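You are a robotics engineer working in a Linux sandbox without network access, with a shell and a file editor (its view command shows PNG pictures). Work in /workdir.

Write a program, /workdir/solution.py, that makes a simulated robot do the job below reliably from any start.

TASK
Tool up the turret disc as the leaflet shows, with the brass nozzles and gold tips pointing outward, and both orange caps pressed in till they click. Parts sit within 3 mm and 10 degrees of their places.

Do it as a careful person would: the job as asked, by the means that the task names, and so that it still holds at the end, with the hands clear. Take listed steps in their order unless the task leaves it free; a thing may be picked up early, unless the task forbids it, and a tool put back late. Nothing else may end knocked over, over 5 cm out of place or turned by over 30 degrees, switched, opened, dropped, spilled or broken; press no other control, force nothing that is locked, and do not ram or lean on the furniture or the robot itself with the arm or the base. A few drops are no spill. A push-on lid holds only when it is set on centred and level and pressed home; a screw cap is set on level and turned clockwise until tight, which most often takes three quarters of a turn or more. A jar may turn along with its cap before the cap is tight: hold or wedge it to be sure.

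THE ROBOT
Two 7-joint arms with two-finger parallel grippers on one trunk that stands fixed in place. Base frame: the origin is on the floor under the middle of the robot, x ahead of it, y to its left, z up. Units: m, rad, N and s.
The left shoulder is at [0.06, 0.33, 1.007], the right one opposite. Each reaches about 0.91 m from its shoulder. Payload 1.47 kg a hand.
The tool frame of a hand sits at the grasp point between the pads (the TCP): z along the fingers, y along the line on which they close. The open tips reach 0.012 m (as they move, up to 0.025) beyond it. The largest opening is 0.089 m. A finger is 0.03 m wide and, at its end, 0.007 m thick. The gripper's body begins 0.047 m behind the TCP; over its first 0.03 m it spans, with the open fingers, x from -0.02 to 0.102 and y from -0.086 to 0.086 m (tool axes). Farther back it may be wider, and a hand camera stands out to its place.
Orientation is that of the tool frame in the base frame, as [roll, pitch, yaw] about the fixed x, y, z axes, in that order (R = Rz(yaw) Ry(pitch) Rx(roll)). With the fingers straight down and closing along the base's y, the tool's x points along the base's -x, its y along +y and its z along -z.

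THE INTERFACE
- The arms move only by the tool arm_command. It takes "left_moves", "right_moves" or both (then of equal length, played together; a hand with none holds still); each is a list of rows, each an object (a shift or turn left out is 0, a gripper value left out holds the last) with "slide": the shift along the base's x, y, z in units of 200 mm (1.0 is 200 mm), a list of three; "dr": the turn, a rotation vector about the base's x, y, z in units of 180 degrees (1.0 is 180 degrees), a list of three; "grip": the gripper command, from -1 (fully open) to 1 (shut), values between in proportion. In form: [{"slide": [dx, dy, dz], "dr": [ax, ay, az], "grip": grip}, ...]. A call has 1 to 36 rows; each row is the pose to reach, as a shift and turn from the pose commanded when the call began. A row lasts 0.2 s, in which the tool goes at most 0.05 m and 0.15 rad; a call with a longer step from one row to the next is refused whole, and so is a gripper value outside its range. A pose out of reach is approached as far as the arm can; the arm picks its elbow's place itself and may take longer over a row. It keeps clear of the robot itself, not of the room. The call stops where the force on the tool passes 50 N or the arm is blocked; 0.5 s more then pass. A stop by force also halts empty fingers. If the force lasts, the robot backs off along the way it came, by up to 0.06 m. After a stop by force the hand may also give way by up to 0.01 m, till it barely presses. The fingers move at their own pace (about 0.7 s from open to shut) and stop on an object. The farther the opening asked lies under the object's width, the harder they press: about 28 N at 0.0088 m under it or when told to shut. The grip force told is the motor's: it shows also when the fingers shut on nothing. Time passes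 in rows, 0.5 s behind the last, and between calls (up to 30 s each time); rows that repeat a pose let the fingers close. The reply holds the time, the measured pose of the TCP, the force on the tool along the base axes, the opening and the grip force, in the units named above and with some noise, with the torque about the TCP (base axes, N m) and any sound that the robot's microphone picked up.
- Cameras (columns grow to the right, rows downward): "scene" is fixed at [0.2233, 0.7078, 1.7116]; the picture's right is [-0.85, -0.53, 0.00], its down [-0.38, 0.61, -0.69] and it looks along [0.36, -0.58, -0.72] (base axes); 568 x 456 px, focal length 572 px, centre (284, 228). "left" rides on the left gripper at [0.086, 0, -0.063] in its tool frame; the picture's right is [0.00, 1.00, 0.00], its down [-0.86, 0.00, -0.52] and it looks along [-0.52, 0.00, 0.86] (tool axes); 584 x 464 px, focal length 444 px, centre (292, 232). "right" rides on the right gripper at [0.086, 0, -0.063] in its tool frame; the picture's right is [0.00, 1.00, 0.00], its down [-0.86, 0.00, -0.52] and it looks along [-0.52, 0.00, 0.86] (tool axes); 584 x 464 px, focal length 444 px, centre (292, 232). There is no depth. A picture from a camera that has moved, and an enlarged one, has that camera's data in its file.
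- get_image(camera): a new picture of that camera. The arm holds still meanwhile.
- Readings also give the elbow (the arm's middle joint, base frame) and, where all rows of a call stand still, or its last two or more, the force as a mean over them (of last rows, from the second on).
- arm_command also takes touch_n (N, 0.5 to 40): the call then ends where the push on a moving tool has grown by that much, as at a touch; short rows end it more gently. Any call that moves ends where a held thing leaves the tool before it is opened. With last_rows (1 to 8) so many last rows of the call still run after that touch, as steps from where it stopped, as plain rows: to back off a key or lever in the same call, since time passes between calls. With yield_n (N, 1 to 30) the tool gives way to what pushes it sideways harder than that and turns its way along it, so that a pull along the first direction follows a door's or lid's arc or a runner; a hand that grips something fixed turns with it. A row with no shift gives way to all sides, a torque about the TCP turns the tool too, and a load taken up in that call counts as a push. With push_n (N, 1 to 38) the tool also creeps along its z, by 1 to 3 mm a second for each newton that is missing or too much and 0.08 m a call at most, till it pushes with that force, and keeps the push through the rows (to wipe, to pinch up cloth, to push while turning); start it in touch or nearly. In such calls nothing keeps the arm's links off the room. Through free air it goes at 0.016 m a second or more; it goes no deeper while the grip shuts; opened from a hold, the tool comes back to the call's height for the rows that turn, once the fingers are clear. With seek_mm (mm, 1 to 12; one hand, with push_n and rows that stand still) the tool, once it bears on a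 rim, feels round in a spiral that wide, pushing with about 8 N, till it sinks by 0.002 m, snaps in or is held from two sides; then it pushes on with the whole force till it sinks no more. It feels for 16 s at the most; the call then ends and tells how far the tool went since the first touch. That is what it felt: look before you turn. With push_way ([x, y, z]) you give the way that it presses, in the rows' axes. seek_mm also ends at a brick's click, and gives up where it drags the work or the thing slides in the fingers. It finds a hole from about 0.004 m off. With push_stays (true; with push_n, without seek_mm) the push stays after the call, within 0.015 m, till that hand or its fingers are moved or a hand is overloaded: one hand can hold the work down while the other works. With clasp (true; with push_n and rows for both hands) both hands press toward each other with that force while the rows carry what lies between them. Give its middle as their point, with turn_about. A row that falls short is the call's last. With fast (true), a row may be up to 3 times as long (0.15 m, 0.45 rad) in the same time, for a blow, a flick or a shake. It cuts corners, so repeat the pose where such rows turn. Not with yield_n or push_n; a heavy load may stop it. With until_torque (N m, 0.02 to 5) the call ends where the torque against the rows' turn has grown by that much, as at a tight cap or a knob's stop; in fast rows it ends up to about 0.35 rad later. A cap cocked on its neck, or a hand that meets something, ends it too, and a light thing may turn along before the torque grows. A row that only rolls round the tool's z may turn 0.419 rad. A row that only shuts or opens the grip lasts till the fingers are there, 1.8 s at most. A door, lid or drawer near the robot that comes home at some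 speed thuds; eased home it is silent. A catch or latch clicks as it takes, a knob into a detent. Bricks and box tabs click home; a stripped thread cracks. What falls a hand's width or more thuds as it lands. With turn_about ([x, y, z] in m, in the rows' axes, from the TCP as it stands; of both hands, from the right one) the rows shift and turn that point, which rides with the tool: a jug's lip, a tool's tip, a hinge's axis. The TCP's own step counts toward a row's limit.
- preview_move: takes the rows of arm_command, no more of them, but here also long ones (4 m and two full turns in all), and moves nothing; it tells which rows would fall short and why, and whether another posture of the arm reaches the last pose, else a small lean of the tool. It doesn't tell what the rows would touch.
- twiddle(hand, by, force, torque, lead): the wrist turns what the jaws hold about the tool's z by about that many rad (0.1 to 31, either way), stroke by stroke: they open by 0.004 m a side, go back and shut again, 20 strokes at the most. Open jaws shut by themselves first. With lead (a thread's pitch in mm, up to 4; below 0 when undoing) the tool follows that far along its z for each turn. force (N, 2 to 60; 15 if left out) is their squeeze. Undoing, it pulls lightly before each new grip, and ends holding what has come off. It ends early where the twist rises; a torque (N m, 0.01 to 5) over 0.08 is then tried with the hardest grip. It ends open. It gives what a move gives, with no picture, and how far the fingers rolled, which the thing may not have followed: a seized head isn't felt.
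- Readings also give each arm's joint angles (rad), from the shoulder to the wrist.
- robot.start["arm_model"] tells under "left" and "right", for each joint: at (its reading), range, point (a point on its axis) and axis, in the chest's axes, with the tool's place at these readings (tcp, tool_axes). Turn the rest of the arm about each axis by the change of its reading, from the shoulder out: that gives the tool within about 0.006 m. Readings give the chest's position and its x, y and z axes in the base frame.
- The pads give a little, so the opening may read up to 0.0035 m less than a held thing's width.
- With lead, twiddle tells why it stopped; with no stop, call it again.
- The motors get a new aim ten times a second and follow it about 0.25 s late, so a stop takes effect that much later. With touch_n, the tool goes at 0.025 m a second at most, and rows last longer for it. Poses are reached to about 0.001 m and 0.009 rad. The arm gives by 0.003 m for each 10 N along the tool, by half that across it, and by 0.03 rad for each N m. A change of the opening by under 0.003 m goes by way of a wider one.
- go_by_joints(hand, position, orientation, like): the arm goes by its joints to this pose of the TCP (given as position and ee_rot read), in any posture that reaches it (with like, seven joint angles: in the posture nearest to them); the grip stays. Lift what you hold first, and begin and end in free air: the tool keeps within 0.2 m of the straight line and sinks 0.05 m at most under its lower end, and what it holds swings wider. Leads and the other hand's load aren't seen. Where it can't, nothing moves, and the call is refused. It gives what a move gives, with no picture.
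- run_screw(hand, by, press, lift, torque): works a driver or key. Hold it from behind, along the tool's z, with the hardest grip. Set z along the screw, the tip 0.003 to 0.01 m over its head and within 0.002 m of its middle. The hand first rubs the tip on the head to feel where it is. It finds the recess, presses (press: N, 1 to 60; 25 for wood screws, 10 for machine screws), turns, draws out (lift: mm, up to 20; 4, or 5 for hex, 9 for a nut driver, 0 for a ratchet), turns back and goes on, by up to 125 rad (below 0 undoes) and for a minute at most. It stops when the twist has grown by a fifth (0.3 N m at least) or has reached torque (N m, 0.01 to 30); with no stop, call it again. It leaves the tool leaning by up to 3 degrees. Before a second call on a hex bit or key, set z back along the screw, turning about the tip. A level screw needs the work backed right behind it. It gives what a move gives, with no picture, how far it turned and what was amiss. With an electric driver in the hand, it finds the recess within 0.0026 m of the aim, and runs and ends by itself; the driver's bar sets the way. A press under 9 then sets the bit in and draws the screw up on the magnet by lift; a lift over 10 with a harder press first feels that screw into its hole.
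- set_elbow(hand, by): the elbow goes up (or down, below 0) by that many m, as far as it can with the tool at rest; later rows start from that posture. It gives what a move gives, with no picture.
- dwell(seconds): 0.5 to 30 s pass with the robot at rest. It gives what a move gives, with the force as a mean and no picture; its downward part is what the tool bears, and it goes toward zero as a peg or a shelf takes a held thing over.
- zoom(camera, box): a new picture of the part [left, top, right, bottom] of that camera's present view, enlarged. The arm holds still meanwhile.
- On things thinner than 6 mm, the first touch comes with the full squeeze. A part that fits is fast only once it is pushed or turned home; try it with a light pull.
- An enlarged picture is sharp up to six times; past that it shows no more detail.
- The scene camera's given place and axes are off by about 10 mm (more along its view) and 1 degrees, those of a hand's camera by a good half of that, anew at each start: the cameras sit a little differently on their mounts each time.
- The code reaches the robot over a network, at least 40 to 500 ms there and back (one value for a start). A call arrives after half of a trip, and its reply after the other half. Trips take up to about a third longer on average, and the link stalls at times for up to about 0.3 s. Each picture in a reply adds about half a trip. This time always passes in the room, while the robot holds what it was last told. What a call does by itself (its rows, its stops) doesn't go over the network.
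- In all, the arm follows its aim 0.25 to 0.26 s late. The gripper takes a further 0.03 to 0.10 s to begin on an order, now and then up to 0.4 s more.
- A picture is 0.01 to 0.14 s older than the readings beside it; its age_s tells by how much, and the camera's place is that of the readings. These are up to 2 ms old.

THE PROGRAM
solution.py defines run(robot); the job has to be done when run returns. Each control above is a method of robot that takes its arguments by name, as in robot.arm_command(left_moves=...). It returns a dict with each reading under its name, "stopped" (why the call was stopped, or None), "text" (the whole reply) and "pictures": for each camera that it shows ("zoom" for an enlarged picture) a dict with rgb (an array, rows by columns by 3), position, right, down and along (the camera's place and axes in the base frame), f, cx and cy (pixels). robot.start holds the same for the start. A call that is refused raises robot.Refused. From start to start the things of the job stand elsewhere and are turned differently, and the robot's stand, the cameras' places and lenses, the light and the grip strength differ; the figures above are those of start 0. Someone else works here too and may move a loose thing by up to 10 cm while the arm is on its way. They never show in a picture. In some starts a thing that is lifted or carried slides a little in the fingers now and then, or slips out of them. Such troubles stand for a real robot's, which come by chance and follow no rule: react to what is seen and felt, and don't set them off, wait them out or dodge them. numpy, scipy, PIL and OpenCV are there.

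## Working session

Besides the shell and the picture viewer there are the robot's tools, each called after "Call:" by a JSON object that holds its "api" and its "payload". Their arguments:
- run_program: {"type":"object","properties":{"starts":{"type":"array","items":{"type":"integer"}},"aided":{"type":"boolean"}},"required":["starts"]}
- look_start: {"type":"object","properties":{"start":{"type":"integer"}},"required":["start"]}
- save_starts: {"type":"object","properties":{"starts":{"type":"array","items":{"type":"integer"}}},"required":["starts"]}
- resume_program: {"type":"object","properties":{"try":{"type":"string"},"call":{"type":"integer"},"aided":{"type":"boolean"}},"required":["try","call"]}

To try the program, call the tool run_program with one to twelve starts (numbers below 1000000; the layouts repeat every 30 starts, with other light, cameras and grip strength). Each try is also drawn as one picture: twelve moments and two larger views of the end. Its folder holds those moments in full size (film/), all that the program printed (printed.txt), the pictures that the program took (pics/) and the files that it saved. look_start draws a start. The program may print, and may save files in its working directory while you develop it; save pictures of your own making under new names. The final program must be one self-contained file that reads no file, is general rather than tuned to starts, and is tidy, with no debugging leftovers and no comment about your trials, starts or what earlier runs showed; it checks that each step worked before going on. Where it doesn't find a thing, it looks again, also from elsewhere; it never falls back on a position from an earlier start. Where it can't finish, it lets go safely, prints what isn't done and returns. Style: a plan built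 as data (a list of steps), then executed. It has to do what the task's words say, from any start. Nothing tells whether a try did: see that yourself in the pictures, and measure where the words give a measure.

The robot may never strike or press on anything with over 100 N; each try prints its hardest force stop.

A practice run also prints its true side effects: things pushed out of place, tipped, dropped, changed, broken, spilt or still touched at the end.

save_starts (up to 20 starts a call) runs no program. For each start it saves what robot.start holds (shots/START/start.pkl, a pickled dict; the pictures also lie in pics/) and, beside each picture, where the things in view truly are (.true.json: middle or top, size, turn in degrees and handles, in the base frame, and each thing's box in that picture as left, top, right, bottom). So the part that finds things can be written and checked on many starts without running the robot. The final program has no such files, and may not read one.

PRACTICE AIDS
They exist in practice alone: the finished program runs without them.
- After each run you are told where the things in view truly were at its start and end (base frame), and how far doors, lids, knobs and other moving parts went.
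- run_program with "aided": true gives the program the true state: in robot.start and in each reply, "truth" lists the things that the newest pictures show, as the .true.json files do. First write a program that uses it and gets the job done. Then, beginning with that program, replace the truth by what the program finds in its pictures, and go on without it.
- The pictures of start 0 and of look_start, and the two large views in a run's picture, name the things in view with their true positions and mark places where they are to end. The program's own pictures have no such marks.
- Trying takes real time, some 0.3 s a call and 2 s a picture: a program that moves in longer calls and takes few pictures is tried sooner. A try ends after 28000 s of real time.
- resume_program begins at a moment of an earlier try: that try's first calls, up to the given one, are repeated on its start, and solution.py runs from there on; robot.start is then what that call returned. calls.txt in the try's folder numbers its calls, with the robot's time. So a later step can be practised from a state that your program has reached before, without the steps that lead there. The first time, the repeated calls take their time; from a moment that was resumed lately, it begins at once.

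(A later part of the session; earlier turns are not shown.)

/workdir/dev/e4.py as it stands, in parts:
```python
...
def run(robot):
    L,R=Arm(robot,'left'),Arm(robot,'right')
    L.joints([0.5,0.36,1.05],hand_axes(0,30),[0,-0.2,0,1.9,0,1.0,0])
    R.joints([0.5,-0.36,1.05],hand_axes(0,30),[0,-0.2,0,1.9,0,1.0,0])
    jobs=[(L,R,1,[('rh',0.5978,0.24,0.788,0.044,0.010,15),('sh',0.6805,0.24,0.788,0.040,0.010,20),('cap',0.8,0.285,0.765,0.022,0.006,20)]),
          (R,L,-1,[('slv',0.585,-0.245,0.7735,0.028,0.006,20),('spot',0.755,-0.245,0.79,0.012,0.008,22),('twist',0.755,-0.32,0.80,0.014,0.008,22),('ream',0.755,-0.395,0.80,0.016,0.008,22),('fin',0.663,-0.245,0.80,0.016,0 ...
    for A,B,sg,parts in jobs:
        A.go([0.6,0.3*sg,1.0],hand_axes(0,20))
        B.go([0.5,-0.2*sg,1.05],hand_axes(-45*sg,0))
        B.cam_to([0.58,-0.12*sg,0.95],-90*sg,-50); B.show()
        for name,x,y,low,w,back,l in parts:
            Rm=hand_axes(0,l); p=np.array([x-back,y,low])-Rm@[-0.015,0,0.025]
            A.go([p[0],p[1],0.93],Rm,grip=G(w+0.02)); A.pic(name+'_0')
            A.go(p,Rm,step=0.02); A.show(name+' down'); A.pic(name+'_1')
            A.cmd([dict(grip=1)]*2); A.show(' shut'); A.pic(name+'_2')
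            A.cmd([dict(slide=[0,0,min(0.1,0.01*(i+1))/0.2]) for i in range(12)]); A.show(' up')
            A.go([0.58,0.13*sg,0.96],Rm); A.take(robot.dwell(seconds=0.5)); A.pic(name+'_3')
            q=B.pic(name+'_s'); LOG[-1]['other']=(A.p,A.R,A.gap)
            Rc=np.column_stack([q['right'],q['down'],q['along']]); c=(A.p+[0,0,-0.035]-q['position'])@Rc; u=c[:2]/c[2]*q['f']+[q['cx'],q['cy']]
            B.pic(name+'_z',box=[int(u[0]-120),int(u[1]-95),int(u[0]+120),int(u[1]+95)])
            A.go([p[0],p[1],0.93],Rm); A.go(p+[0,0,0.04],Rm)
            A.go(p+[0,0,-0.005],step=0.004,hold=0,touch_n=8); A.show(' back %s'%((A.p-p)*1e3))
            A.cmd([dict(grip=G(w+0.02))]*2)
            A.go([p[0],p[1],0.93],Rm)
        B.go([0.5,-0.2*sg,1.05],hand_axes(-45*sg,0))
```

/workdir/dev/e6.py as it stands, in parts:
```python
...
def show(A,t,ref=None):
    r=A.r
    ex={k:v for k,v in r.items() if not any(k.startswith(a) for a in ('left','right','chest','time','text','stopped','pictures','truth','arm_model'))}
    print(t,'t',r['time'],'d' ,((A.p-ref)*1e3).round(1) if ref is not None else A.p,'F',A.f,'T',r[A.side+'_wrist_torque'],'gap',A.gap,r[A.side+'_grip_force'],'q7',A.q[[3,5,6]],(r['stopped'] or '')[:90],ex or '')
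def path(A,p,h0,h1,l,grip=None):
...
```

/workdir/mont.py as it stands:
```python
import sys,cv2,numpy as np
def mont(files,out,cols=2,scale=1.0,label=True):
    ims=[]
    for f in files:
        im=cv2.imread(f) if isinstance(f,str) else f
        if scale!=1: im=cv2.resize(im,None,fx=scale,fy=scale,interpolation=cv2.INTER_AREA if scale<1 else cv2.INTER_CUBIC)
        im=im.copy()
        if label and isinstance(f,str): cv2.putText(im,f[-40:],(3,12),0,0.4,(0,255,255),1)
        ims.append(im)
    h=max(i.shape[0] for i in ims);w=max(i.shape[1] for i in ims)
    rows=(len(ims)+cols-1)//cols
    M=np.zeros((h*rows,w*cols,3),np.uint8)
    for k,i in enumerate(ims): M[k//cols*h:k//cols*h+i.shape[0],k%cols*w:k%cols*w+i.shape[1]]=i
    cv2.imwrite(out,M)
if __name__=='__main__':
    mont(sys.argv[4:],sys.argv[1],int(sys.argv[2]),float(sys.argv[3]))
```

View /workdir/pics/m1.png

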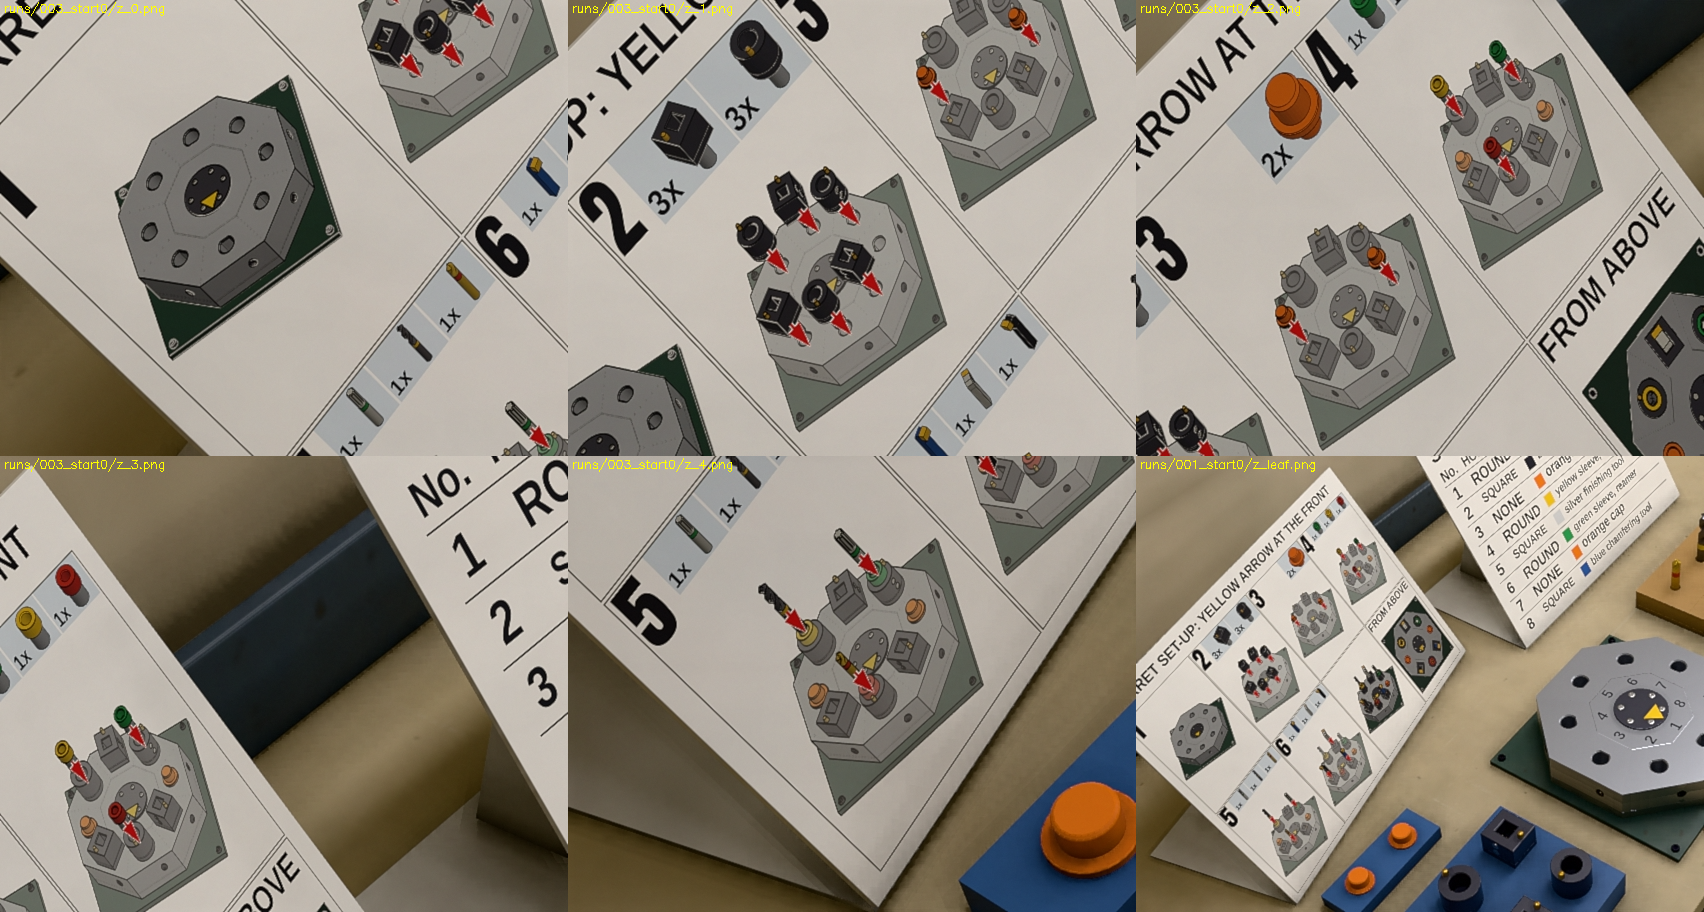

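```bash
mkdir -p /workdir/src; cd /workdir; cat > src/a_head.py <<'E'
"""Tool up the turret disc as the leaflet and the station list show.

The disc and the parts are found in the hand cameras' pictures by matching solid models to
the pictures' edges. Each step of the plan fetches one part, seats it by touch and checks it.
Lengths are in metres; a part's frame has its origin at its foot and x toward its nozzle or tip.
"""
from dataclasses import dataclass, replace

import cv2
import numpy as np
from scipy import ndimage
from scipy.optimize import least_squares
from scipy.spatial.transform import Rotation

# ------------------------------------------------------------------ the job

STATION_LIST = {
    1: ("round holder", "red sleeve", "spot drill"),
    2: ("square holder", "roughing tool"),
    3: ("cap",),
    4: ("round holder", "yellow sleeve", "twist drill"),
    5: ("square holder", "finishing tool"),
    6: ("round holder", "green sleeve", "reamer"),
    7: ("cap",),
    8: ("square holder", "chamfering tool"),
}
LEAFLET_STAGES = ("holder", "cap", "sleeve", "drill", "turning tool")

# ------------------------------------------------------------------ geometry

MM = 0.001
UP = np.array([0.0, 0.0, 1.0])


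def unit(v):
    return v / np.maximum(np.linalg.norm(v, axis=-1, keepdims=True), 1e-12)


def turn(rotvec):
    return Rotation.from_rotvec(rotvec).as_matrix()


def rotvec(matrix):
    return Rotation.from_matrix(matrix).as_rotvec()


def wrap(angle):
    return (angle + np.pi) % (2 * np.pi) - np.pi


class Pose:
    """A place and a set of axes."""

    def __init__(self, p=(0, 0, 0), R=np.eye(3)):
        self.p, self.R = np.array(p, float), R

    def __matmul__(self, other):
        return Pose(self.p + self.R @ other.p, self.R @ other.R)

    def __add__(self, shift):
        return Pose(self.p + shift, self.R)

    def inverse(self):
        return Pose(-self.R.T @ self.p, self.R.T)

    def outward(self, points):
        return np.asarray(points) @ self.R.T + self.p

    def inward(self, points):
        return (np.asarray(points) - self.p) @ self.R

    def nudged(self, six):
        """Shifted and turned along its own axes."""
        return self @ Pose(six[:3], turn(six[3:]))

    @property
    def yaw(self):
        return np.arctan2(self.R[1, 0], self.R[0, 0])

    @property
    def tilt(self):
        return np.arccos(np.clip(self.R[2, 2], -1, 1))


def upright(p, yaw=0.0):
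    return Pose(p, turn(UP * yaw))


def spaced(a, b, step):
    count = max(1, round(np.linalg.norm(b - a) / step))
    return a + np.outer((np.arange(count) + 0.5) / count, b - a)


class Prism:
    """A convex outline (mm, anticlockwise) drawn out from low to high along the third of its axes."""

    def __init__(self, outline, low, high, colour=None, axes=np.eye(3), step=2.0):
        corners = np.column_stack([outline, np.zeros(len(outline))]) * MM
        ends = np.roll(corners, -1, axis=0)
        low, high, step = low * MM, high * MM, step * MM
        self.colour, self.flat = colour, low == high
        along = unit(ends - corners)
        sides = np.cross(along, UP)
        edges, faces = [], []
        middle = corners.mean(axis=0)
        for a, b, way, side, before in zip(corners, ends, along, sides, np.roll(sides, 1, axis=0)):
            rim = spaced(a, b, step)
            edges += [(p + UP * high, way, UP, UP if self.flat else side, True) for p in rim]
            faces += [(middle + 0.8 * (p - middle) + UP * high, UP) for p in rim[::2]]
            if not self.flat:
                edges += [(p - UP * -low, way, -UP, side, True) for p in rim]
                edges += [(p, UP, before, side, before @ side < 0.9) for p in spaced(a + UP * low, a + UP * high, step)]
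                faces += [(middle + 0.8 * (p - middle) + UP * low, -UP) for p in rim[::2]]
                faces += [(p + UP * z, side) for p in rim[::2] for z in spaced(np.array([low]), np.array([high]), 3 * step)]
        self.points, self.ways, self.first, self.second = (np.array([e[i] for e in edges]) @ axes for i in range(4))
        self.sharp = np.array([e[4] for e in edges])
        self.spots, self.spot_normals = (np.array([f[i] for f in faces]) @ axes for i in range(2))
        self.normals = np.vstack([sides, UP, -UP]) @ axes
        self.offsets = np.r_[np.sum(sides * corners, axis=1), high, -low]

    def distance(self, points):
        """How far the points lie outside (a lower bound)."""
        return np.max(points @ self.normals.T - self.offsets, axis=-1)

    def hides(self, points, eye):
        """Whether the prism lies between each point and the eye."""
        outside = points @ self.normals.T - self.offsets + 0.3 * MM
        rate = (eye - points) @ self.normals.T
        crossing = -outside / np.where(np.abs(rate) < 1e-9, 1e-9, rate)
        enters = np.max(np.where(rate <= -1e-9, crossing, 0), axis=1)
        leaves = np.min(np.where(rate > -1e-9, crossing, 1), axis=1)
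        return enters < leaves


class Shape:
    """Prisms joined into one body; flat ones are the rims of holes and markings."""

    def __init__(self, *prisms):
        self.prisms = prisms
        self.solids = [p for p in prisms if not p.flat]
        for name in ("points", "ways", "first", "second", "sharp"):
            setattr(self, name, np.concatenate([getattr(p, name) for p in prisms]))
        self.middle = (self.points.min(axis=0) + self.points.max(axis=0)) / 2
        self.radius = np.linalg.norm(self.points - self.middle, axis=1).max()
        skin = np.vstack([np.vstack([p.points, p.spots]) for p in self.solids])
        self.skin = skin[np.unique(np.round(skin / (5 * MM)), axis=0, return_index=True)[1]]

    def distance(self, points):
        return np.min([s.distance(points) for s in self.solids], axis=0)

    def hides(self, points, eye):
        return np.any([s.hides(points, eye) for s in self.solids], axis=0)

    def outline(self, eye):
        """The edge points that face the eye, with their directions."""
        first, second = (np.sum(n * (eye - self.points), axis=1) > 0 for n in (self.first, self.second))
        shown = (first ^ second) | (self.sharp & first & second)
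        return self.points[shown], self.ways[shown]


def circle(radius, x=0.0, y=0.0, corners=32):
    angles = (np.arange(corners) + 0.5) * 2 * np.pi / corners
    radius = radius * 2 / (1 + np.cos(np.pi / corners))
    return np.column_stack([x + radius * np.cos(angles), y + radius * np.sin(angles)])


def box(x0, x1, y0, y1):
    return np.array([[x0, y0], [x1, y0], [x1, y1], [x0, y1]], float)


SIDE_ON = np.array([[1.0, 0, 0], [0, 0, 1], [0, -1, 0]])    # outline in x and z, drawn out along y
FACE_ON = np.array([[0.0, 1, 0], [0, 0, 1], [1, 0, 0]])     # outline in y and z, drawn out along x

# ------------------------------------------------------------------ the things


@dataclass(frozen=True)
class Grip:
    """Where the fingers take a part: their lowest corner is `low` over its foot and `back` behind its axis."""
    width: float
    low: float
    back: float
    heading: float = None       # of the hand against the part's x; None where any will do


@dataclass(frozen=True, eq=False)
class Kind:
    name: str
    stage: str
    shape: Shape
    mark: tuple                 # a colour and the point of the part that shows it from above
    keyed: bool = False         # whether its turn about its axis matters
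    grips: tuple = ()
    racked: tuple = (0, 0)      # in its rack: foot over the table, length hidden
    seated: tuple = (0, 0)      # at its station: foot over the disc, length hidden


def holder(name, body, hole, nozzle, grips):
    shape = Shape(Prism(circle(9.5), 0, 32), Prism(body, 32, 66, "dark"), Prism(hole, 66, 66),
                  Prism(circle(2.8, nozzle, corners=16), 66, 73, "yellow"))
    return Kind(name, "holder", shape, ("yellow", (nozzle * MM, 0, 0.071)), True, grips, (0.008, 0.032), (-0.032, 0.032))


def sleeve(colour, bore):
    shape = Shape(Prism(circle(10.8), 0, 22), Prism(circle(14), 22, 36, colour), Prism(circle(bore), 36, 36))
    return Kind(f"{colour} sleeve", "sleeve", shape, (colour, (0, 0, 0.033)), False,
                (Grip(0.028, 0.0238, 0.008),), (0.010, 0.022), (0.012, 0.022))


def drill(name, colour, radius, length, low):
    shape = Shape(Prism(circle(radius), 0, length), Prism(circle(radius + 0.2), 45, 53, colour))
    return Kind(name, "drill", shape, (colour, (0, 0, 0.049)), False,
                (Grip(2 * radius * MM, low, 0.008),), (0.008, 0.024), (0.008, 0.040))


def turning_tool(name, colour, insert):
    head = [[-8, 63], [8, 63], [17, 74.5], [13.5, 81], [-2, 81], [-8, 75]]
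    shape = Shape(Prism(box(-8, 8, -8, 8), 0, 64, colour), Prism(np.array(head), -8, 8, colour, SIDE_ON),
                  Prism(np.array(insert), -8.5, 8.5, "yellow", SIDE_ON))
    grips = (Grip(0.016, 0.054, 0.001, np.pi), Grip(0.016, 0.042, 0.022, 0.0))
    return Kind(name, "turning tool", shape, ("yellow", (0.016, 0, 0.080)), True, grips, (0.008, 0.024), (0.008, 0.026))


KINDS = {kind.name: kind for kind in (
    holder("round holder", circle(22, corners=48), circle(12), 18.5, (Grip(0.044, 0.040, 0.010),)),
    holder("square holder", box(-20, 24, -20, 20), box(-9, 9, -9, 9), 19.5,
           (Grip(0.040, 0.040, 0.008, 0.0), Grip(0.040, 0.040, 0.012, np.pi),
            Grip(0.044, 0.040, 0.010, np.pi / 2), Grip(0.044, 0.040, 0.010, -np.pi / 2))),
    Kind("cap", "cap", Shape(Prism(circle(8), 0, 12), Prism(circle(15.7), 12, 15.5, "orange"), Prism(circle(10.8), 15, 28, "orange")),
         ("orange", (0, 0, 0.022)), False, (Grip(0.0215, 0.0172, 0.008),), (0.008, 0.012), (-0.012, 0.012)),
    sleeve("red", 7.3), sleeve("yellow", 8.3), sleeve("green", 9.3),
    drill("spot drill", "red", 6, 75, 0.045), drill("twist drill", "yellow", 7, 105, 0.056), drill("reamer", "green", 8, 90, 0.050),
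    turning_tool("roughing tool", "dark", [[8, 71], [20, 72.5], [21, 84.5], [9, 83]]),
    turning_tool("finishing tool", "silver", [[2, 66], [14.5, 72], [21, 84.5], [9, 78.5]]),
    turning_tool("chamfering tool", "blue", [[9, 72.5], [21, 72.5], [21, 84.5], [9, 84.5]]),
)}

DISC_HEIGHT = 0.056             # its top over the table
BORE_CIRCLE = 0.090


def station_angle(station):
    """Stations run clockwise from the arrow."""
    return -(station - 1) * np.pi / 4


def bore_rim(station):
    rim = circle(11.6, BORE_CIRCLE / MM, corners=24)
    rim = rim[rim[:, 0] > BORE_CIRCLE / MM - 9.8]
    return Prism(rim @ turn(UP * station_angle(station))[:2, :2].T, 0, 0, step=4)


DISC = Kind("disc", "", Shape(
    Prism(circle(122.5 * (1 + 1 / np.cos(np.pi / 8)) / 2, corners=8), -44, 0, step=5),
    Prism(circle(34, corners=48), 2.4, 2.4, step=4),
    Prism(np.array([[8, -13], [30, 0], [8, 13]]), 2.8, 2.8, "yellow"),
    *map(bore_rim, STATION_LIST)), ("yellow", (0.015, 0, 0.003)), True)


@dataclass(eq=False)
class Thing:
    """A thing where it was seen; `floor` is the height of the surface that it stands in or lies on."""
    kind: Kind
    pose: Pose
    floor: float
    score: float = 0.0

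    @property
    def middle(self):
        return self.pose.outward(self.kind.shape.middle)


def hand_axes(heading, lean):
    """The tool's axes with the fingers down, the camera toward `heading` and the fingers leaning that way."""
    return turn(UP * heading) @ turn([0, -lean, 0]) @ np.diag([1.0, -1.0, -1.0])


def hand_shape(gap):
    half = gap / MM / 2
    tip = 25 - 13 * (gap / 0.089) ** 3
    pad = np.array([[half, tip - 45], [half + 15, tip - 45], [half + 13, tip - 8], [half + 7, tip], [half, tip]])
    link = np.array([[half, -50], [min(half + 52, 86), -50], [half + 16, tip - 45], [half, tip - 45]])
    fingers = [Prism(outline[::side] * [side, 1], -15, 15, axes=FACE_ON, step=4) for outline in (pad, link) for side in (1, -1)]
    return Shape(*fingers, Prism(box(-20, 102, -55, 55), -77, -47, step=8), Prism(box(-45, 110, -60, 60), -200, -77, step=12))
E
cat > src/b_vision.py <<'E'


# ------------------------------------------------------------------ seeing

def ramp(value, low, high):
    return np.clip((value - low) / (high - low), 0, 1)


def colour_masks(rgb):
    """For each colour of the job, how much each pixel looks like it (0 to 1)."""
    image = cv2.GaussianBlur(rgb.astype(np.float32), (0, 0), 0.8)
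    hue, _, value = cv2.split(cv2.cvtColor(image, cv2.COLOR_RGB2HSV))
    purity = (value - image.min(axis=2)) / (value + 12)
    light = value / np.percentile(value, 70)

    def tone(middle, half, fade, least):
        off = np.abs((hue - middle + 180) % 360 - 180)
        return ramp(off, half + fade, half) * ramp(purity, least - 0.15, least)

    blue = tone(215, 25, 15, 0.55)
    return {"red": tone(0, 11, 8, 0.6), "orange": tone(25, 8, 6, 0.75), "yellow": tone(47, 8, 7, 0.68),
            "green": tone(135, 35, 20, 0.5), "blue": blue,
            "dark": ramp(light, 0.75, 0.5) * (1 - blue), "silver": ramp(light, 0.45, 0.65) * (1 - blue)}


def sample(image, pixels, method=cv2.INTER_LINEAR):
    flat = np.asarray(pixels, np.float32).reshape(-1, 2)
    count = len(flat)
    flat = np.pad(flat, ((0, -count % 1024 + 1024), (0, 0))).reshape(-1, 1024, 2)
    values = cv2.remap(image, flat, None, method)
    return values.reshape((-1,) + image.shape[2:])[:count].reshape(pixels.shape[:-1] + image.shape[2:])


class Camera:
    """A hand camera and how it truly sits against the place that the robot reports."""
    ON_HAND = Pose([0.086, 0, -0.063], np.array([[0, -0.856, -0.517], [1, 0, 0], [0, -0.517, 0.856]]))

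    def __init__(self):
        self.mount = np.zeros(6)


class View:
    """One picture of a hand camera."""

    def __init__(self, picture, camera, hand, gap):
        axes = Rotation.from_matrix(np.column_stack([picture["right"], picture["down"], picture["along"]]))
        self.reported = Pose(picture["position"], axes.as_matrix())
        self.camera, self.hand, self.fingers = camera, hand, Shape(*hand_shape(gap).solids[:4])
        self.f, self.centre = picture["f"], np.array([picture["cx"], picture["cy"]]) - 0.5
        rgb = np.asarray(picture["rgb"])
        self.size = np.array(rgb.shape[1::-1])
        self.colours = colour_masks(rgb)
        self.image = cv2.GaussianBlur(16 * np.sqrt(rgb.astype(np.float32) + 8), (0, 0), 0.8)
        dx, dy = (cv2.Sobel(self.image, cv2.CV_32F, *order) / 8 for order in ((1, 0), (0, 1)))
        xx, yy, xy = (np.mean(a * b, axis=2) for a, b in ((dx, dx), (dy, dy), (dx, dy)))
        self.grain = np.dstack([xx - yy, 2 * xy]) / (xx + yy + 3.0 ** 2)[..., None]

    @property
    def eye(self):
        return self.reported.nudged(self.camera.mount)

    def pixels(self, points):
        seen = self.eye.inward(points)
        return seen[..., :2] / np.maximum(seen[..., 2:], 1e-3) * self.f + self.centre

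    def frames(self, points, margin=4):
        pixels = self.pixels(points)
        return np.all((pixels > margin) & (pixels < self.size - 1 - margin), axis=-1)

    def shows(self, points, things):
        """Whether the points are in the picture and hidden by neither the things nor the fingers."""
        eye = self.eye.p
        shown = self.frames(points)
        for shape, pose in [(self.fingers, self.hand)] + [(t.kind.shape, t.pose) for t in things]:
            way, middle = unit(points - eye), pose.outward(shape.middle) - eye
            near = shown & (np.linalg.norm(np.cross(way, middle), axis=1) < shape.radius)
            if near.any():
                shown[near] = ~shape.hides(pose.inward(points[near]), pose.inward(eye))
        return shown

    def outline(self, thing, others=()):
        """The thing's edge points in view (its own frame), their pixels and the edges' normals there."""
        points, ways = thing.kind.shape.outline(thing.pose.inward(self.eye.p))
        world = thing.pose.outward(points)
        shown = (world[:, 2] > thing.floor + MM) & self.shows(world, [thing, *others])
        pixels = self.pixels(world[shown])
        along = self.pixels(thing.pose.outward(points[shown] + MM * ways[shown])) - pixels
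        length = np.linalg.norm(along, axis=1)
        long_enough = length > 0.3 * np.max(length, initial=0)
        return points[shown][long_enough], pixels[long_enough], unit(along[long_enough])[:, ::-1] * [1, -1]

    def edges(self, pixels, normals, reach):
        """Where the picture's edges lie within `reach` pixels of these, and which of them are clear."""
        steps = np.arange(-reach - 1, reach + 1.01, 0.25)
        line = pixels[:, None] + normals[:, None] * steps[:, None]
        beside = (normals[:, ::-1] * [1, -1])[:, None]
        profile = sum(sample(self.image, line + k * beside, cv2.INTER_CUBIC) for k in (-1, 0, 1)) / 3
        slope, steps = np.linalg.norm(profile[:, 4:] - profile[:, :-4], axis=2) / np.sqrt(3), steps[2:-2]
        peak = (slope[:, 1:-1] >= slope[:, :-2]) & (slope[:, 1:-1] >= slope[:, 2:])
        best = 1 + np.argmax(peak * np.sqrt(slope[:, 1:-1]) * np.exp(-(steps[1:-1] / reach) ** 2), axis=1)
        a, b, c = (slope[np.arange(len(best)), best + k] for k in (-1, 0, 1))
        offset = steps[best] + 0.25 * np.clip(0.5 * (a - c) / np.minimum(a - 2 * b + c, -1e-6), -1, 1)
        return pixels + normals * offset[:, None], (b > 2.5) & (np.abs(offset) < reach)


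def edge_match(thing, views, others=(), shifts=np.zeros((1, 3))):
    """How well the pictures' edges follow the thing's outline, for each shift of it (1 at best)."""
    total, count = np.zeros(len(shifts)), 0
    for view in views:
        points, _, normals = view.outline(thing, others)
        grain = sample(view.grain, view.pixels(thing.pose.outward(points) + shifts[:, None]))
        across = np.column_stack([normals[:, 0] ** 2 - normals[:, 1] ** 2, 2 * normals[:, 0] * normals[:, 1]])
        total, count = total + np.sum(grain * across, axis=(1, 2)), count + len(points)
    return total / max(count, 20)


def colour_match(thing, views, others=()):
    """How well the least matching of the thing's colours is borne out (1 at best)."""
    seen = {}
    for prism in (p for p in thing.kind.shape.prisms if p.colour):
        spots, normals = thing.pose.outward(prism.spots), prism.spot_normals @ thing.pose.R.T
        for view in views:
            facing = np.sum(normals * unit(view.eye.p - spots), axis=1) > 0.25
            shown = facing & (spots[:, 2] > thing.floor + MM) & view.shows(spots, [thing, *others])
            seen.setdefault(prism.colour, []).extend(sample(view.colours[prism.colour], view.pixels(spots[shown])))
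    return min((np.mean(values) for values in seen.values() if len(values) > 3), default=0.5)


def rated(thing, views, others=()):
    colour = ramp(colour_match(thing, views, others), 0.0, 0.4)
    return replace(thing, score=float(edge_match(thing, views, others)[0] * colour))


X, Y, Z, ROLL, PITCH, YAW = np.eye(6)


def fitted(thing, views, freedoms, others=(), reaches=(4, 2.5, 2), cameras=()):
    """The thing moved along `freedoms` till its outline lies on the edges; `cameras` are calibrated with it."""
    freedoms = np.array(freedoms)
    for reach in reaches:
        pairs = []
        for view in views:
            points, pixels, normals = view.outline(thing, others)
            edges, clear = view.edges(pixels, normals, reach)
            pairs.append((view, points[clear], edges[clear], normals[clear]))

        def misfit(values):
            move, mounts = values[:len(freedoms)] @ freedoms, values[len(freedoms):].reshape(-1, 6)
            for camera, mount in zip(cameras, mounts):
                camera.mount = mount
            pose = thing.pose.nudged(move)
            off = [np.sum((v.pixels(pose.outward(p)) - e) * n, axis=1) for v, p, e, n in pairs]
            return np.concatenate(off + [np.ravel([move, *mounts]) / 0.02])

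        first = np.concatenate([np.zeros(len(freedoms))] + [camera.mount for camera in cameras])
        values = least_squares(misfit, first, loss="cauchy", f_scale=reach / 6, x_scale=MM, max_nfev=15).x
        misfit(values)
        thing = replace(thing, pose=thing.pose.nudged(values[:len(freedoms)] @ freedoms))
    return rated(thing, views, others)


def grid(half, step):
    steps = np.arange(-half, half + step / 2, step)
    return np.stack(np.meshgrid(steps, steps, [0.0], indexing="ij"), axis=-1)[:, :, 0]


def colour_spots(views, colour, heights, count):
    """The points at these heights where the views agree on seeing the colour, best first."""
    plane = grid(0.3, 2 * MM) + np.mean([view.eye.p for view in views], axis=0) * [1, 1, 0]
    layers = []
    for height in heights:
        points = plane + UP * height
        seen = [sample(view.colours[colour], view.pixels(points)) for view in views]
        agreed = np.sum(seen, axis=0) - np.max(seen, axis=0)
        layers.append(cv2.GaussianBlur(agreed, (0, 0), 2.5))
    layers = np.array(layers)
    peaks = np.argwhere((layers == ndimage.maximum_filter(layers, (5, 13, 13))) & (layers > 0.02))
    peaks = sorted(peaks, key=lambda index: -layers[tuple(index)])[:count]
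    return [plane[row, column] + UP * heights[layer] for layer, row, column in peaks]


def standing_at(kind, spot, foot, floor, views, others=(), turns=24):
    """The best match for a thing of this kind that stands with its mark near the spot."""
    shifts = grid(6 * MM if kind.keyed else 12 * MM, 2 * MM).reshape(-1, 3)
    best = None
    for yaw in np.arange(turns) * 2 * np.pi / turns if kind.keyed else [0.0]:
        pose = upright([*spot[:2], foot], yaw)
        thing = Thing(kind, pose + pose.R @ kind.mark[1] * [-1, -1, 0], floor)
        scores = edge_match(thing, views, others, shifts)
        if best is None or scores.max() > best.score:
            best = replace(thing, pose=thing.pose + shifts[scores.argmax()], score=scores.max())
    return best


def find_disc(views):
    """The disc, found by its yellow arrow at whatever height."""
    below = np.mean([view.eye.p[2] for view in views]) - np.arange(0.25, 0.65, 0.008)
    guesses = [standing_at(DISC, spot, spot[2], spot[2] - 0.01, views, turns=90) for spot in colour_spots(views, "yellow", below, 8)]
    discs = [fitted(guess, views, (X, Y, Z, YAW), reaches=(10, 6, 4)) for guess in guesses]
    return max(discs, key=lambda disc: disc.score, default=None)


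def find_racked(kind, views, table):
    """The matches for parts of this kind that stand in a rack, best first."""
    foot = table + kind.racked[0]
    colour, mark = kind.mark
    guesses = [standing_at(kind, spot, foot, foot + kind.racked[1], views) for spot in colour_spots(views, colour, [foot + mark[2]], 10)]
    found = [fitted(guess, views, (X, Y, YAW) if kind.keyed else (X, Y)) for guess in guesses if guess.score > 0.1]
    return sorted(found, key=lambda thing: -thing.score)
E
cat > dev/off.py <<'E'
import sys,pickle,time,glob
sys.path.insert(0,'/workdir')
from mont import mont
for f in sorted(glob.glob('/workdir/src/[a-z]_*.py')): exec(compile(open(f).read(),f,'exec'))
np.set_printoptions(precision=4,suppress=True,linewidth=200)
def mkview(p,cam,gap=0.089):
    v=View(p,cam,Pose(p['tcp'],p['R']),p.get('gap',gap)); v.rgb=p['rgb']; v.name=p['name']; v.truth=p.get('truth'); return v
def draw(v,things,scale=2,others=(),crop=None):
    im=cv2.resize(v.rgb[...,::-1],None,fx=scale,fy=scale,interpolation=cv2.INTER_CUBIC)
    for t in things:
        for u in v.outline(t,[o for o in others if o is not t])[1]:
            c=np.round((u+.5)*scale-.5).astype(int); im[c[1]-1:c[1]+1,c[0]-1:c[0]+1]=(255,0,255)
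    if crop:
        c=(v.pixels(things[0].middle)*scale).astype(int); im=cv2.getRectSubPix(im,(crop,crop),(float(c[0]),float(c[1])))
    return im
def desc(t): return '%s p %s yaw %.1f tilt %.1f s %.2f'%(t.kind.name,t.pose.p,np.degrees(t.pose.yaw),np.degrees(t.pose.tilt),t.score)
E
cat > dev/t1.py <<'E'
exec(open('/workdir/dev/off.py').read())
M={'left':np.array([-0.00482,0.00428,0.00462,-0.00263,0.00464,-0.0003]),'right':np.array([0.00149,-0.00498,-0.00398,0.00822,0.00044,0.00013])}
C={s:Camera() for s in M}
for s in M: C[s].mount=M[s]
log=pickle.load(open('runs/007_start0/log.pkl','rb'))+pickle.load(open('runs/005_start0/log.pkl','rb'))
V={p['name']:mkview(p,C[p['side']]) for p in log}
v=V['l_wide']; c=v.hand.inverse()@v.reported; print(c.p,c.R)
for k in V: print(k,V[k].eye.p,V[k].eye.R[:,2])
Lv=[V[k] for k in 'l_wide l_tray l_t0 l_t1'.split()]; Rv=[V[k] for k in 'r_wide r_tray r_t0 r_t1'.split()]
F=[]
for kind in KINDS.values():
    t0=time.time(); vs=Lv if kind.stage in('holder','cap') else Rv
    r=find_racked(kind,vs,0.740); print('--',kind.name,round(time.time()-t0,1))
    for t in r[:5]: print('   ',desc(t),round(colour_match(t,vs),2))
    F+=r[:{'holder':3,'cap':2}.get(kind.stage,1)]
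disc=Thing(DISC,upright([0.66,0,0.796],np.pi),0.79)
mont([draw(V[k],F+[disc],1.6,F) for k in 'l_t2 l_t3 r_t2 r_t3 r_t4 l_d0'.split()],'pics/m1.png',2)
pickle.dump([(t.kind.name,t.pose.p,t.pose.R,t.floor) for t in F],open('/tmp/F.pkl','wb'))
E
python dev/t1.py
```

```text
[ 0.0866  0.0002 -0.0628] [[-0.0001 -0.856  -0.517 ]
 [ 1.      0.0001 -0.0004]
 [ 0.0004 -0.517   0.856 ]]
l_t0 [0.6357 0.3245 1.0244] [-0.0092 -0.0021 -1.    ]
l_t1 [0.7561 0.3246 0.9961] [-0.1984 -0.006  -0.9801]
l_t2 [0.6666 0.2067 0.9793] [-0.0078  0.5172 -0.8558]
l_t3 [0.656  0.4343 0.979 ] [ 0.0052 -0.5173 -0.8558]
l_t4 [0.7559 0.4337 0.9475] [ 0.0055 -0.5223 -0.8527]
r_t0 [ 0.6451 -0.3208  1.0336] [ 0.0074 -0.0016 -1.    ]
r_t1 [ 0.7663 -0.3213  1.0019] [-0.1931  0.0014 -0.9812]
r_t2 [ 0.6605 -0.1938  0.9821] [ 0.0015 -0.506  -0.8625]
r_t3 [ 0.658  -0.4463  0.981 ] [ 0.      0.5078 -0.8615]
r_t4 [ 0.7576 -0.4456  0.95  ] [-0.0024  0.5102 -0.8601]
fing_89 [ 0.5488 -0.1049  0.9847] [-0.0067  0.9875 -0.1572]
own_89 [0.632 0.126 1.03 ] [-0.5192 -0.0076 -0.8546]
fing_45 [ 0.5488 -0.1051  0.9848] [-0.0065  0.9875 -0.1572]
own_45 [0.632 0.126 1.03 ] [-0.5192 -0.0076 -0.8546]
fing_20 [ 0.5488 -0.105   0.9848] [-0.0066  0.9875 -0.1572]
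own_20 [0.632  0.126  1.0299] [-0.5191 -0.0076 -0.8547]
fing_0 [ 0.5488 -0.1051  0.9848] [-0.0065  0.9875 -0.1572]
own_0 [0.632 0.126 1.03 ] [-0.5192 -0.0076 -0.8546]
fingx_89 [ 0.5488 -0.105   0.9848] [-0.0066  0.9875 -0.1572]
fingx_45 [ 0.5488 -0.105   0.9848] [-0.0065  0.9875 -0.1572]
fingx_20 [ 0.5488 -0.105   0.9848] [-0.0066  0.9875 -0.1572]
fingx_0 [ 0.5488 -0.105   0.9848] [-0.0065  0.9875 -0.1572]
last [ 0.5488 -0.1051  0.9848] [-0.0065  0.9875 -0.1572]
l_wide [0.6561 0.3055 1.1655] [-0.0119 -0.0091 -0.9999]
l_tray [0.676  0.3241 1.0249] [-0.0042 -0.0021 -1.    ]
l_d0 [0.6371 0.0059 1.0972] [-0.0033 -0.0011 -1.    ]
l_d1 [0.6372 0.0043 1.0266] [-0.0026 -0.0029 -1.    ]
l_d2 [0.6441 0.006  1.0245] [-0.0133  0.0017 -0.9999]
l_d3 [0.6542 0.0193 1.0256] [-0.0018 -0.0038 -1.    ]
l_d4 [0.5617 0.0447 0.994 ] [ 0.3565 -0.1722 -0.9183]
l_d5 [ 0.6963 -0.0134  1.0271] [-0.2499  0.1126 -0.9617]
r_wide [ 0.6658 -0.3005  1.1733] [ 0.0043 -0.0035 -1.    ]
r_tray [ 0.6834 -0.3216  1.0345] [ 0.0067  0.0005 -1.    ]
r_d0 [0.6453 0.0002 1.1043] [ 0.0041  0.0036 -1.    ]
r_d1 [ 0.645  -0.0004  1.0337] [ 0.0069 -0.0041 -1.    ]
r_d2 [0.6434 0.0046 1.0351] [-0.0004  0.0032 -1.    ]
r_d3 [ 0.662  -0.024   1.0339] [ 0.0001 -0.0074 -1.    ]
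r_d4 [ 0.5634 -0.0402  1.0052] [ 0.3732  0.1785 -0.9104]
r_d5 [0.7061 0.0225 1.0328] [-0.2473 -0.1168 -0.9619]
-- round holder 1.2
    round holder p [0.5979 0.3996 0.748 ] yaw 179.6 tilt 0.0 s 0.72 0.44
    round holder p [0.6827 0.3197 0.748 ] yaw 1.3 tilt 0.0 s 0.53 0.28
    round holder p [0.6815 0.3996 0.748 ] yaw 179.5 tilt 0.0 s 0.39 0.54
    round holder p [0.5973 0.3184 0.748 ] yaw -91.7 tilt 0.0 s 0.28 0.3
    round holder p [0.5979 0.2398 0.748 ] yaw 89.2 tilt 0.0 s 0.15 0.08
-- square holder 1.2
    square holder p [0.598  0.3196 0.748 ] yaw -90.3 tilt 0.0 s 0.80 0.51
    square holder p [0.6825 0.3997 0.748 ] yaw 179.8 tilt 0.0 s 0.77 0.54
    square holder p [0.5991 0.3992 0.748 ] yaw 178.3 tilt 0.0 s 0.30 0.58
    square holder p [0.6813 0.3196 0.748 ] yaw 1.4 tilt 0.0 s 0.21 0.25
    square holder p [0.6831 0.2396 0.748 ] yaw 179.7 tilt 0.0 s 0.16 0.08
-- cap 0.1
    cap p [0.7999 0.3549 0.748 ] yaw 0.0 tilt 0.0 s 0.86 0.84
    cap p [0.8001 0.2848 0.748 ] yaw 0.0 tilt 0.0 s 0.83 0.69
-- red sleeve 0.1
    red sleeve p [ 0.5844 -0.3203  0.75  ] yaw 0.0 tilt 0.0 s 0.91 0.9
    red sleeve p [ 0.7509 -0.2485  0.75  ] yaw 0.0 tilt 0.0 s 0.00 0.0
-- yellow sleeve 0.5
    yellow sleeve p [ 0.5848 -0.3954  0.75  ] yaw 0.0 tilt 0.0 s 0.94 1.0
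    yellow sleeve p [ 0.6716 -0.3898  0.75  ] yaw 0.0 tilt 0.0 s 0.13 0.27
    yellow sleeve p [ 0.6632 -0.232   0.75  ] yaw 0.0 tilt 0.0 s 0.12 0.24
    yellow sleeve p [ 0.7543 -0.3943  0.75  ] yaw 0.0 tilt 0.0 s 0.10 0.22
    yellow sleeve p [ 0.7563 -0.3199  0.75  ] yaw 0.0 tilt 0.0 s 0.10 0.19
-- green sleeve 0.2
    green sleeve p [ 0.5842 -0.2452  0.75  ] yaw 0.0 tilt 0.0 s 0.90 0.91
    green sleeve p [ 0.7563 -0.3897  0.75  ] yaw 0.0 tilt 0.0 s 0.00 0.01
    green sleeve p [ 0.7725 -0.146   0.75  ] yaw 0.0 tilt 0.0 s 0.00 0.01
-- spot drill 0.2
    spot drill p [ 0.7521 -0.2464  0.748 ] yaw 0.0 tilt 0.0 s 0.00 0.0
    spot drill p [ 0.5883 -0.3207  0.748 ] yaw 0.0 tilt 0.0 s 0.00 0.0
-- twist drill 0.4
    twist drill p [ 0.7554 -0.3196  0.748 ] yaw 0.0 tilt 0.0 s 0.62 1.0
    twist drill p [ 0.6661 -0.3867  0.748 ] yaw 0.0 tilt 0.0 s 0.29 0.45
    twist drill p [ 0.5875 -0.2484  0.748 ] yaw 0.0 tilt 0.0 s 0.26 0.56
    twist drill p [ 0.5962 -0.3816  0.748 ] yaw 0.0 tilt 0.0 s 0.22 0.68
    twist drill p [ 0.748  -0.2508  0.748 ] yaw 0.0 tilt 0.0 s 0.21 0.72
-- reamer 0.1
    reamer p [ 0.7552 -0.3948  0.748 ] yaw 0.0 tilt 0.0 s 0.62 0.62
    reamer p [ 0.5873 -0.248   0.748 ] yaw 0.0 tilt 0.0 s 0.34 0.4
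-- roughing tool 1.3
    roughing tool p [ 0.6694 -0.2451  0.748 ] yaw 179.6 tilt 0.0 s 0.50 0.54
    roughing tool p [ 0.6695 -0.3953  0.748 ] yaw 91.2 tilt 0.0 s 0.41 0.64
    roughing tool p [ 0.5903 -0.3843  0.748 ] yaw 29.8 tilt 0.0 s 0.23 0.48
    roughing tool p [ 0.756  -0.3199  0.748 ] yaw 179.9 tilt 0.0 s 0.22 0.57
    roughing tool p [ 0.7597 -0.399   0.748 ] yaw 129.0 tilt 0.0 s 0.14 0.28
-- finishing tool 1.6
    finishing tool p [ 0.6693 -0.245   0.748 ] yaw 179.1 tilt 0.0 s 0.64 0.65
    finishing tool p [ 0.5948 -0.3894  0.748 ] yaw 61.3 tilt 0.0 s 0.25 0.57
    finishing tool p [ 0.7559 -0.3198  0.748 ] yaw 179.6 tilt 0.0 s 0.11 0.23
    finishing tool p [ 0.5942 -0.2507  0.748 ] yaw -75.2 tilt 0.0 s 0.08 0.13
    finishing tool p [ 0.7497 -0.2422  0.748 ] yaw -112.1 tilt 0.0 s 0.07 0.2
-- chamfering tool 1.4
    chamfering tool p [ 0.5934 -0.3919  0.748 ] yaw 58.5 tilt 0.0 s 0.00 0.0
    chamfering tool p [ 0.6696 -0.3951  0.748 ] yaw 90.5 tilt 0.0 s 0.00 0.0
    chamfering tool p [ 0.6695 -0.2451  0.748 ] yaw 179.5 tilt 0.0 s 0.00 0.0
    chamfering tool p [ 0.7558 -0.32    0.748 ] yaw 179.5 tilt 0.0 s 0.00 0.0
    chamfering tool p [ 0.7588 -0.2395  0.748 ] yaw -150.0 tilt 0.0 s 0.00 0.0
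```

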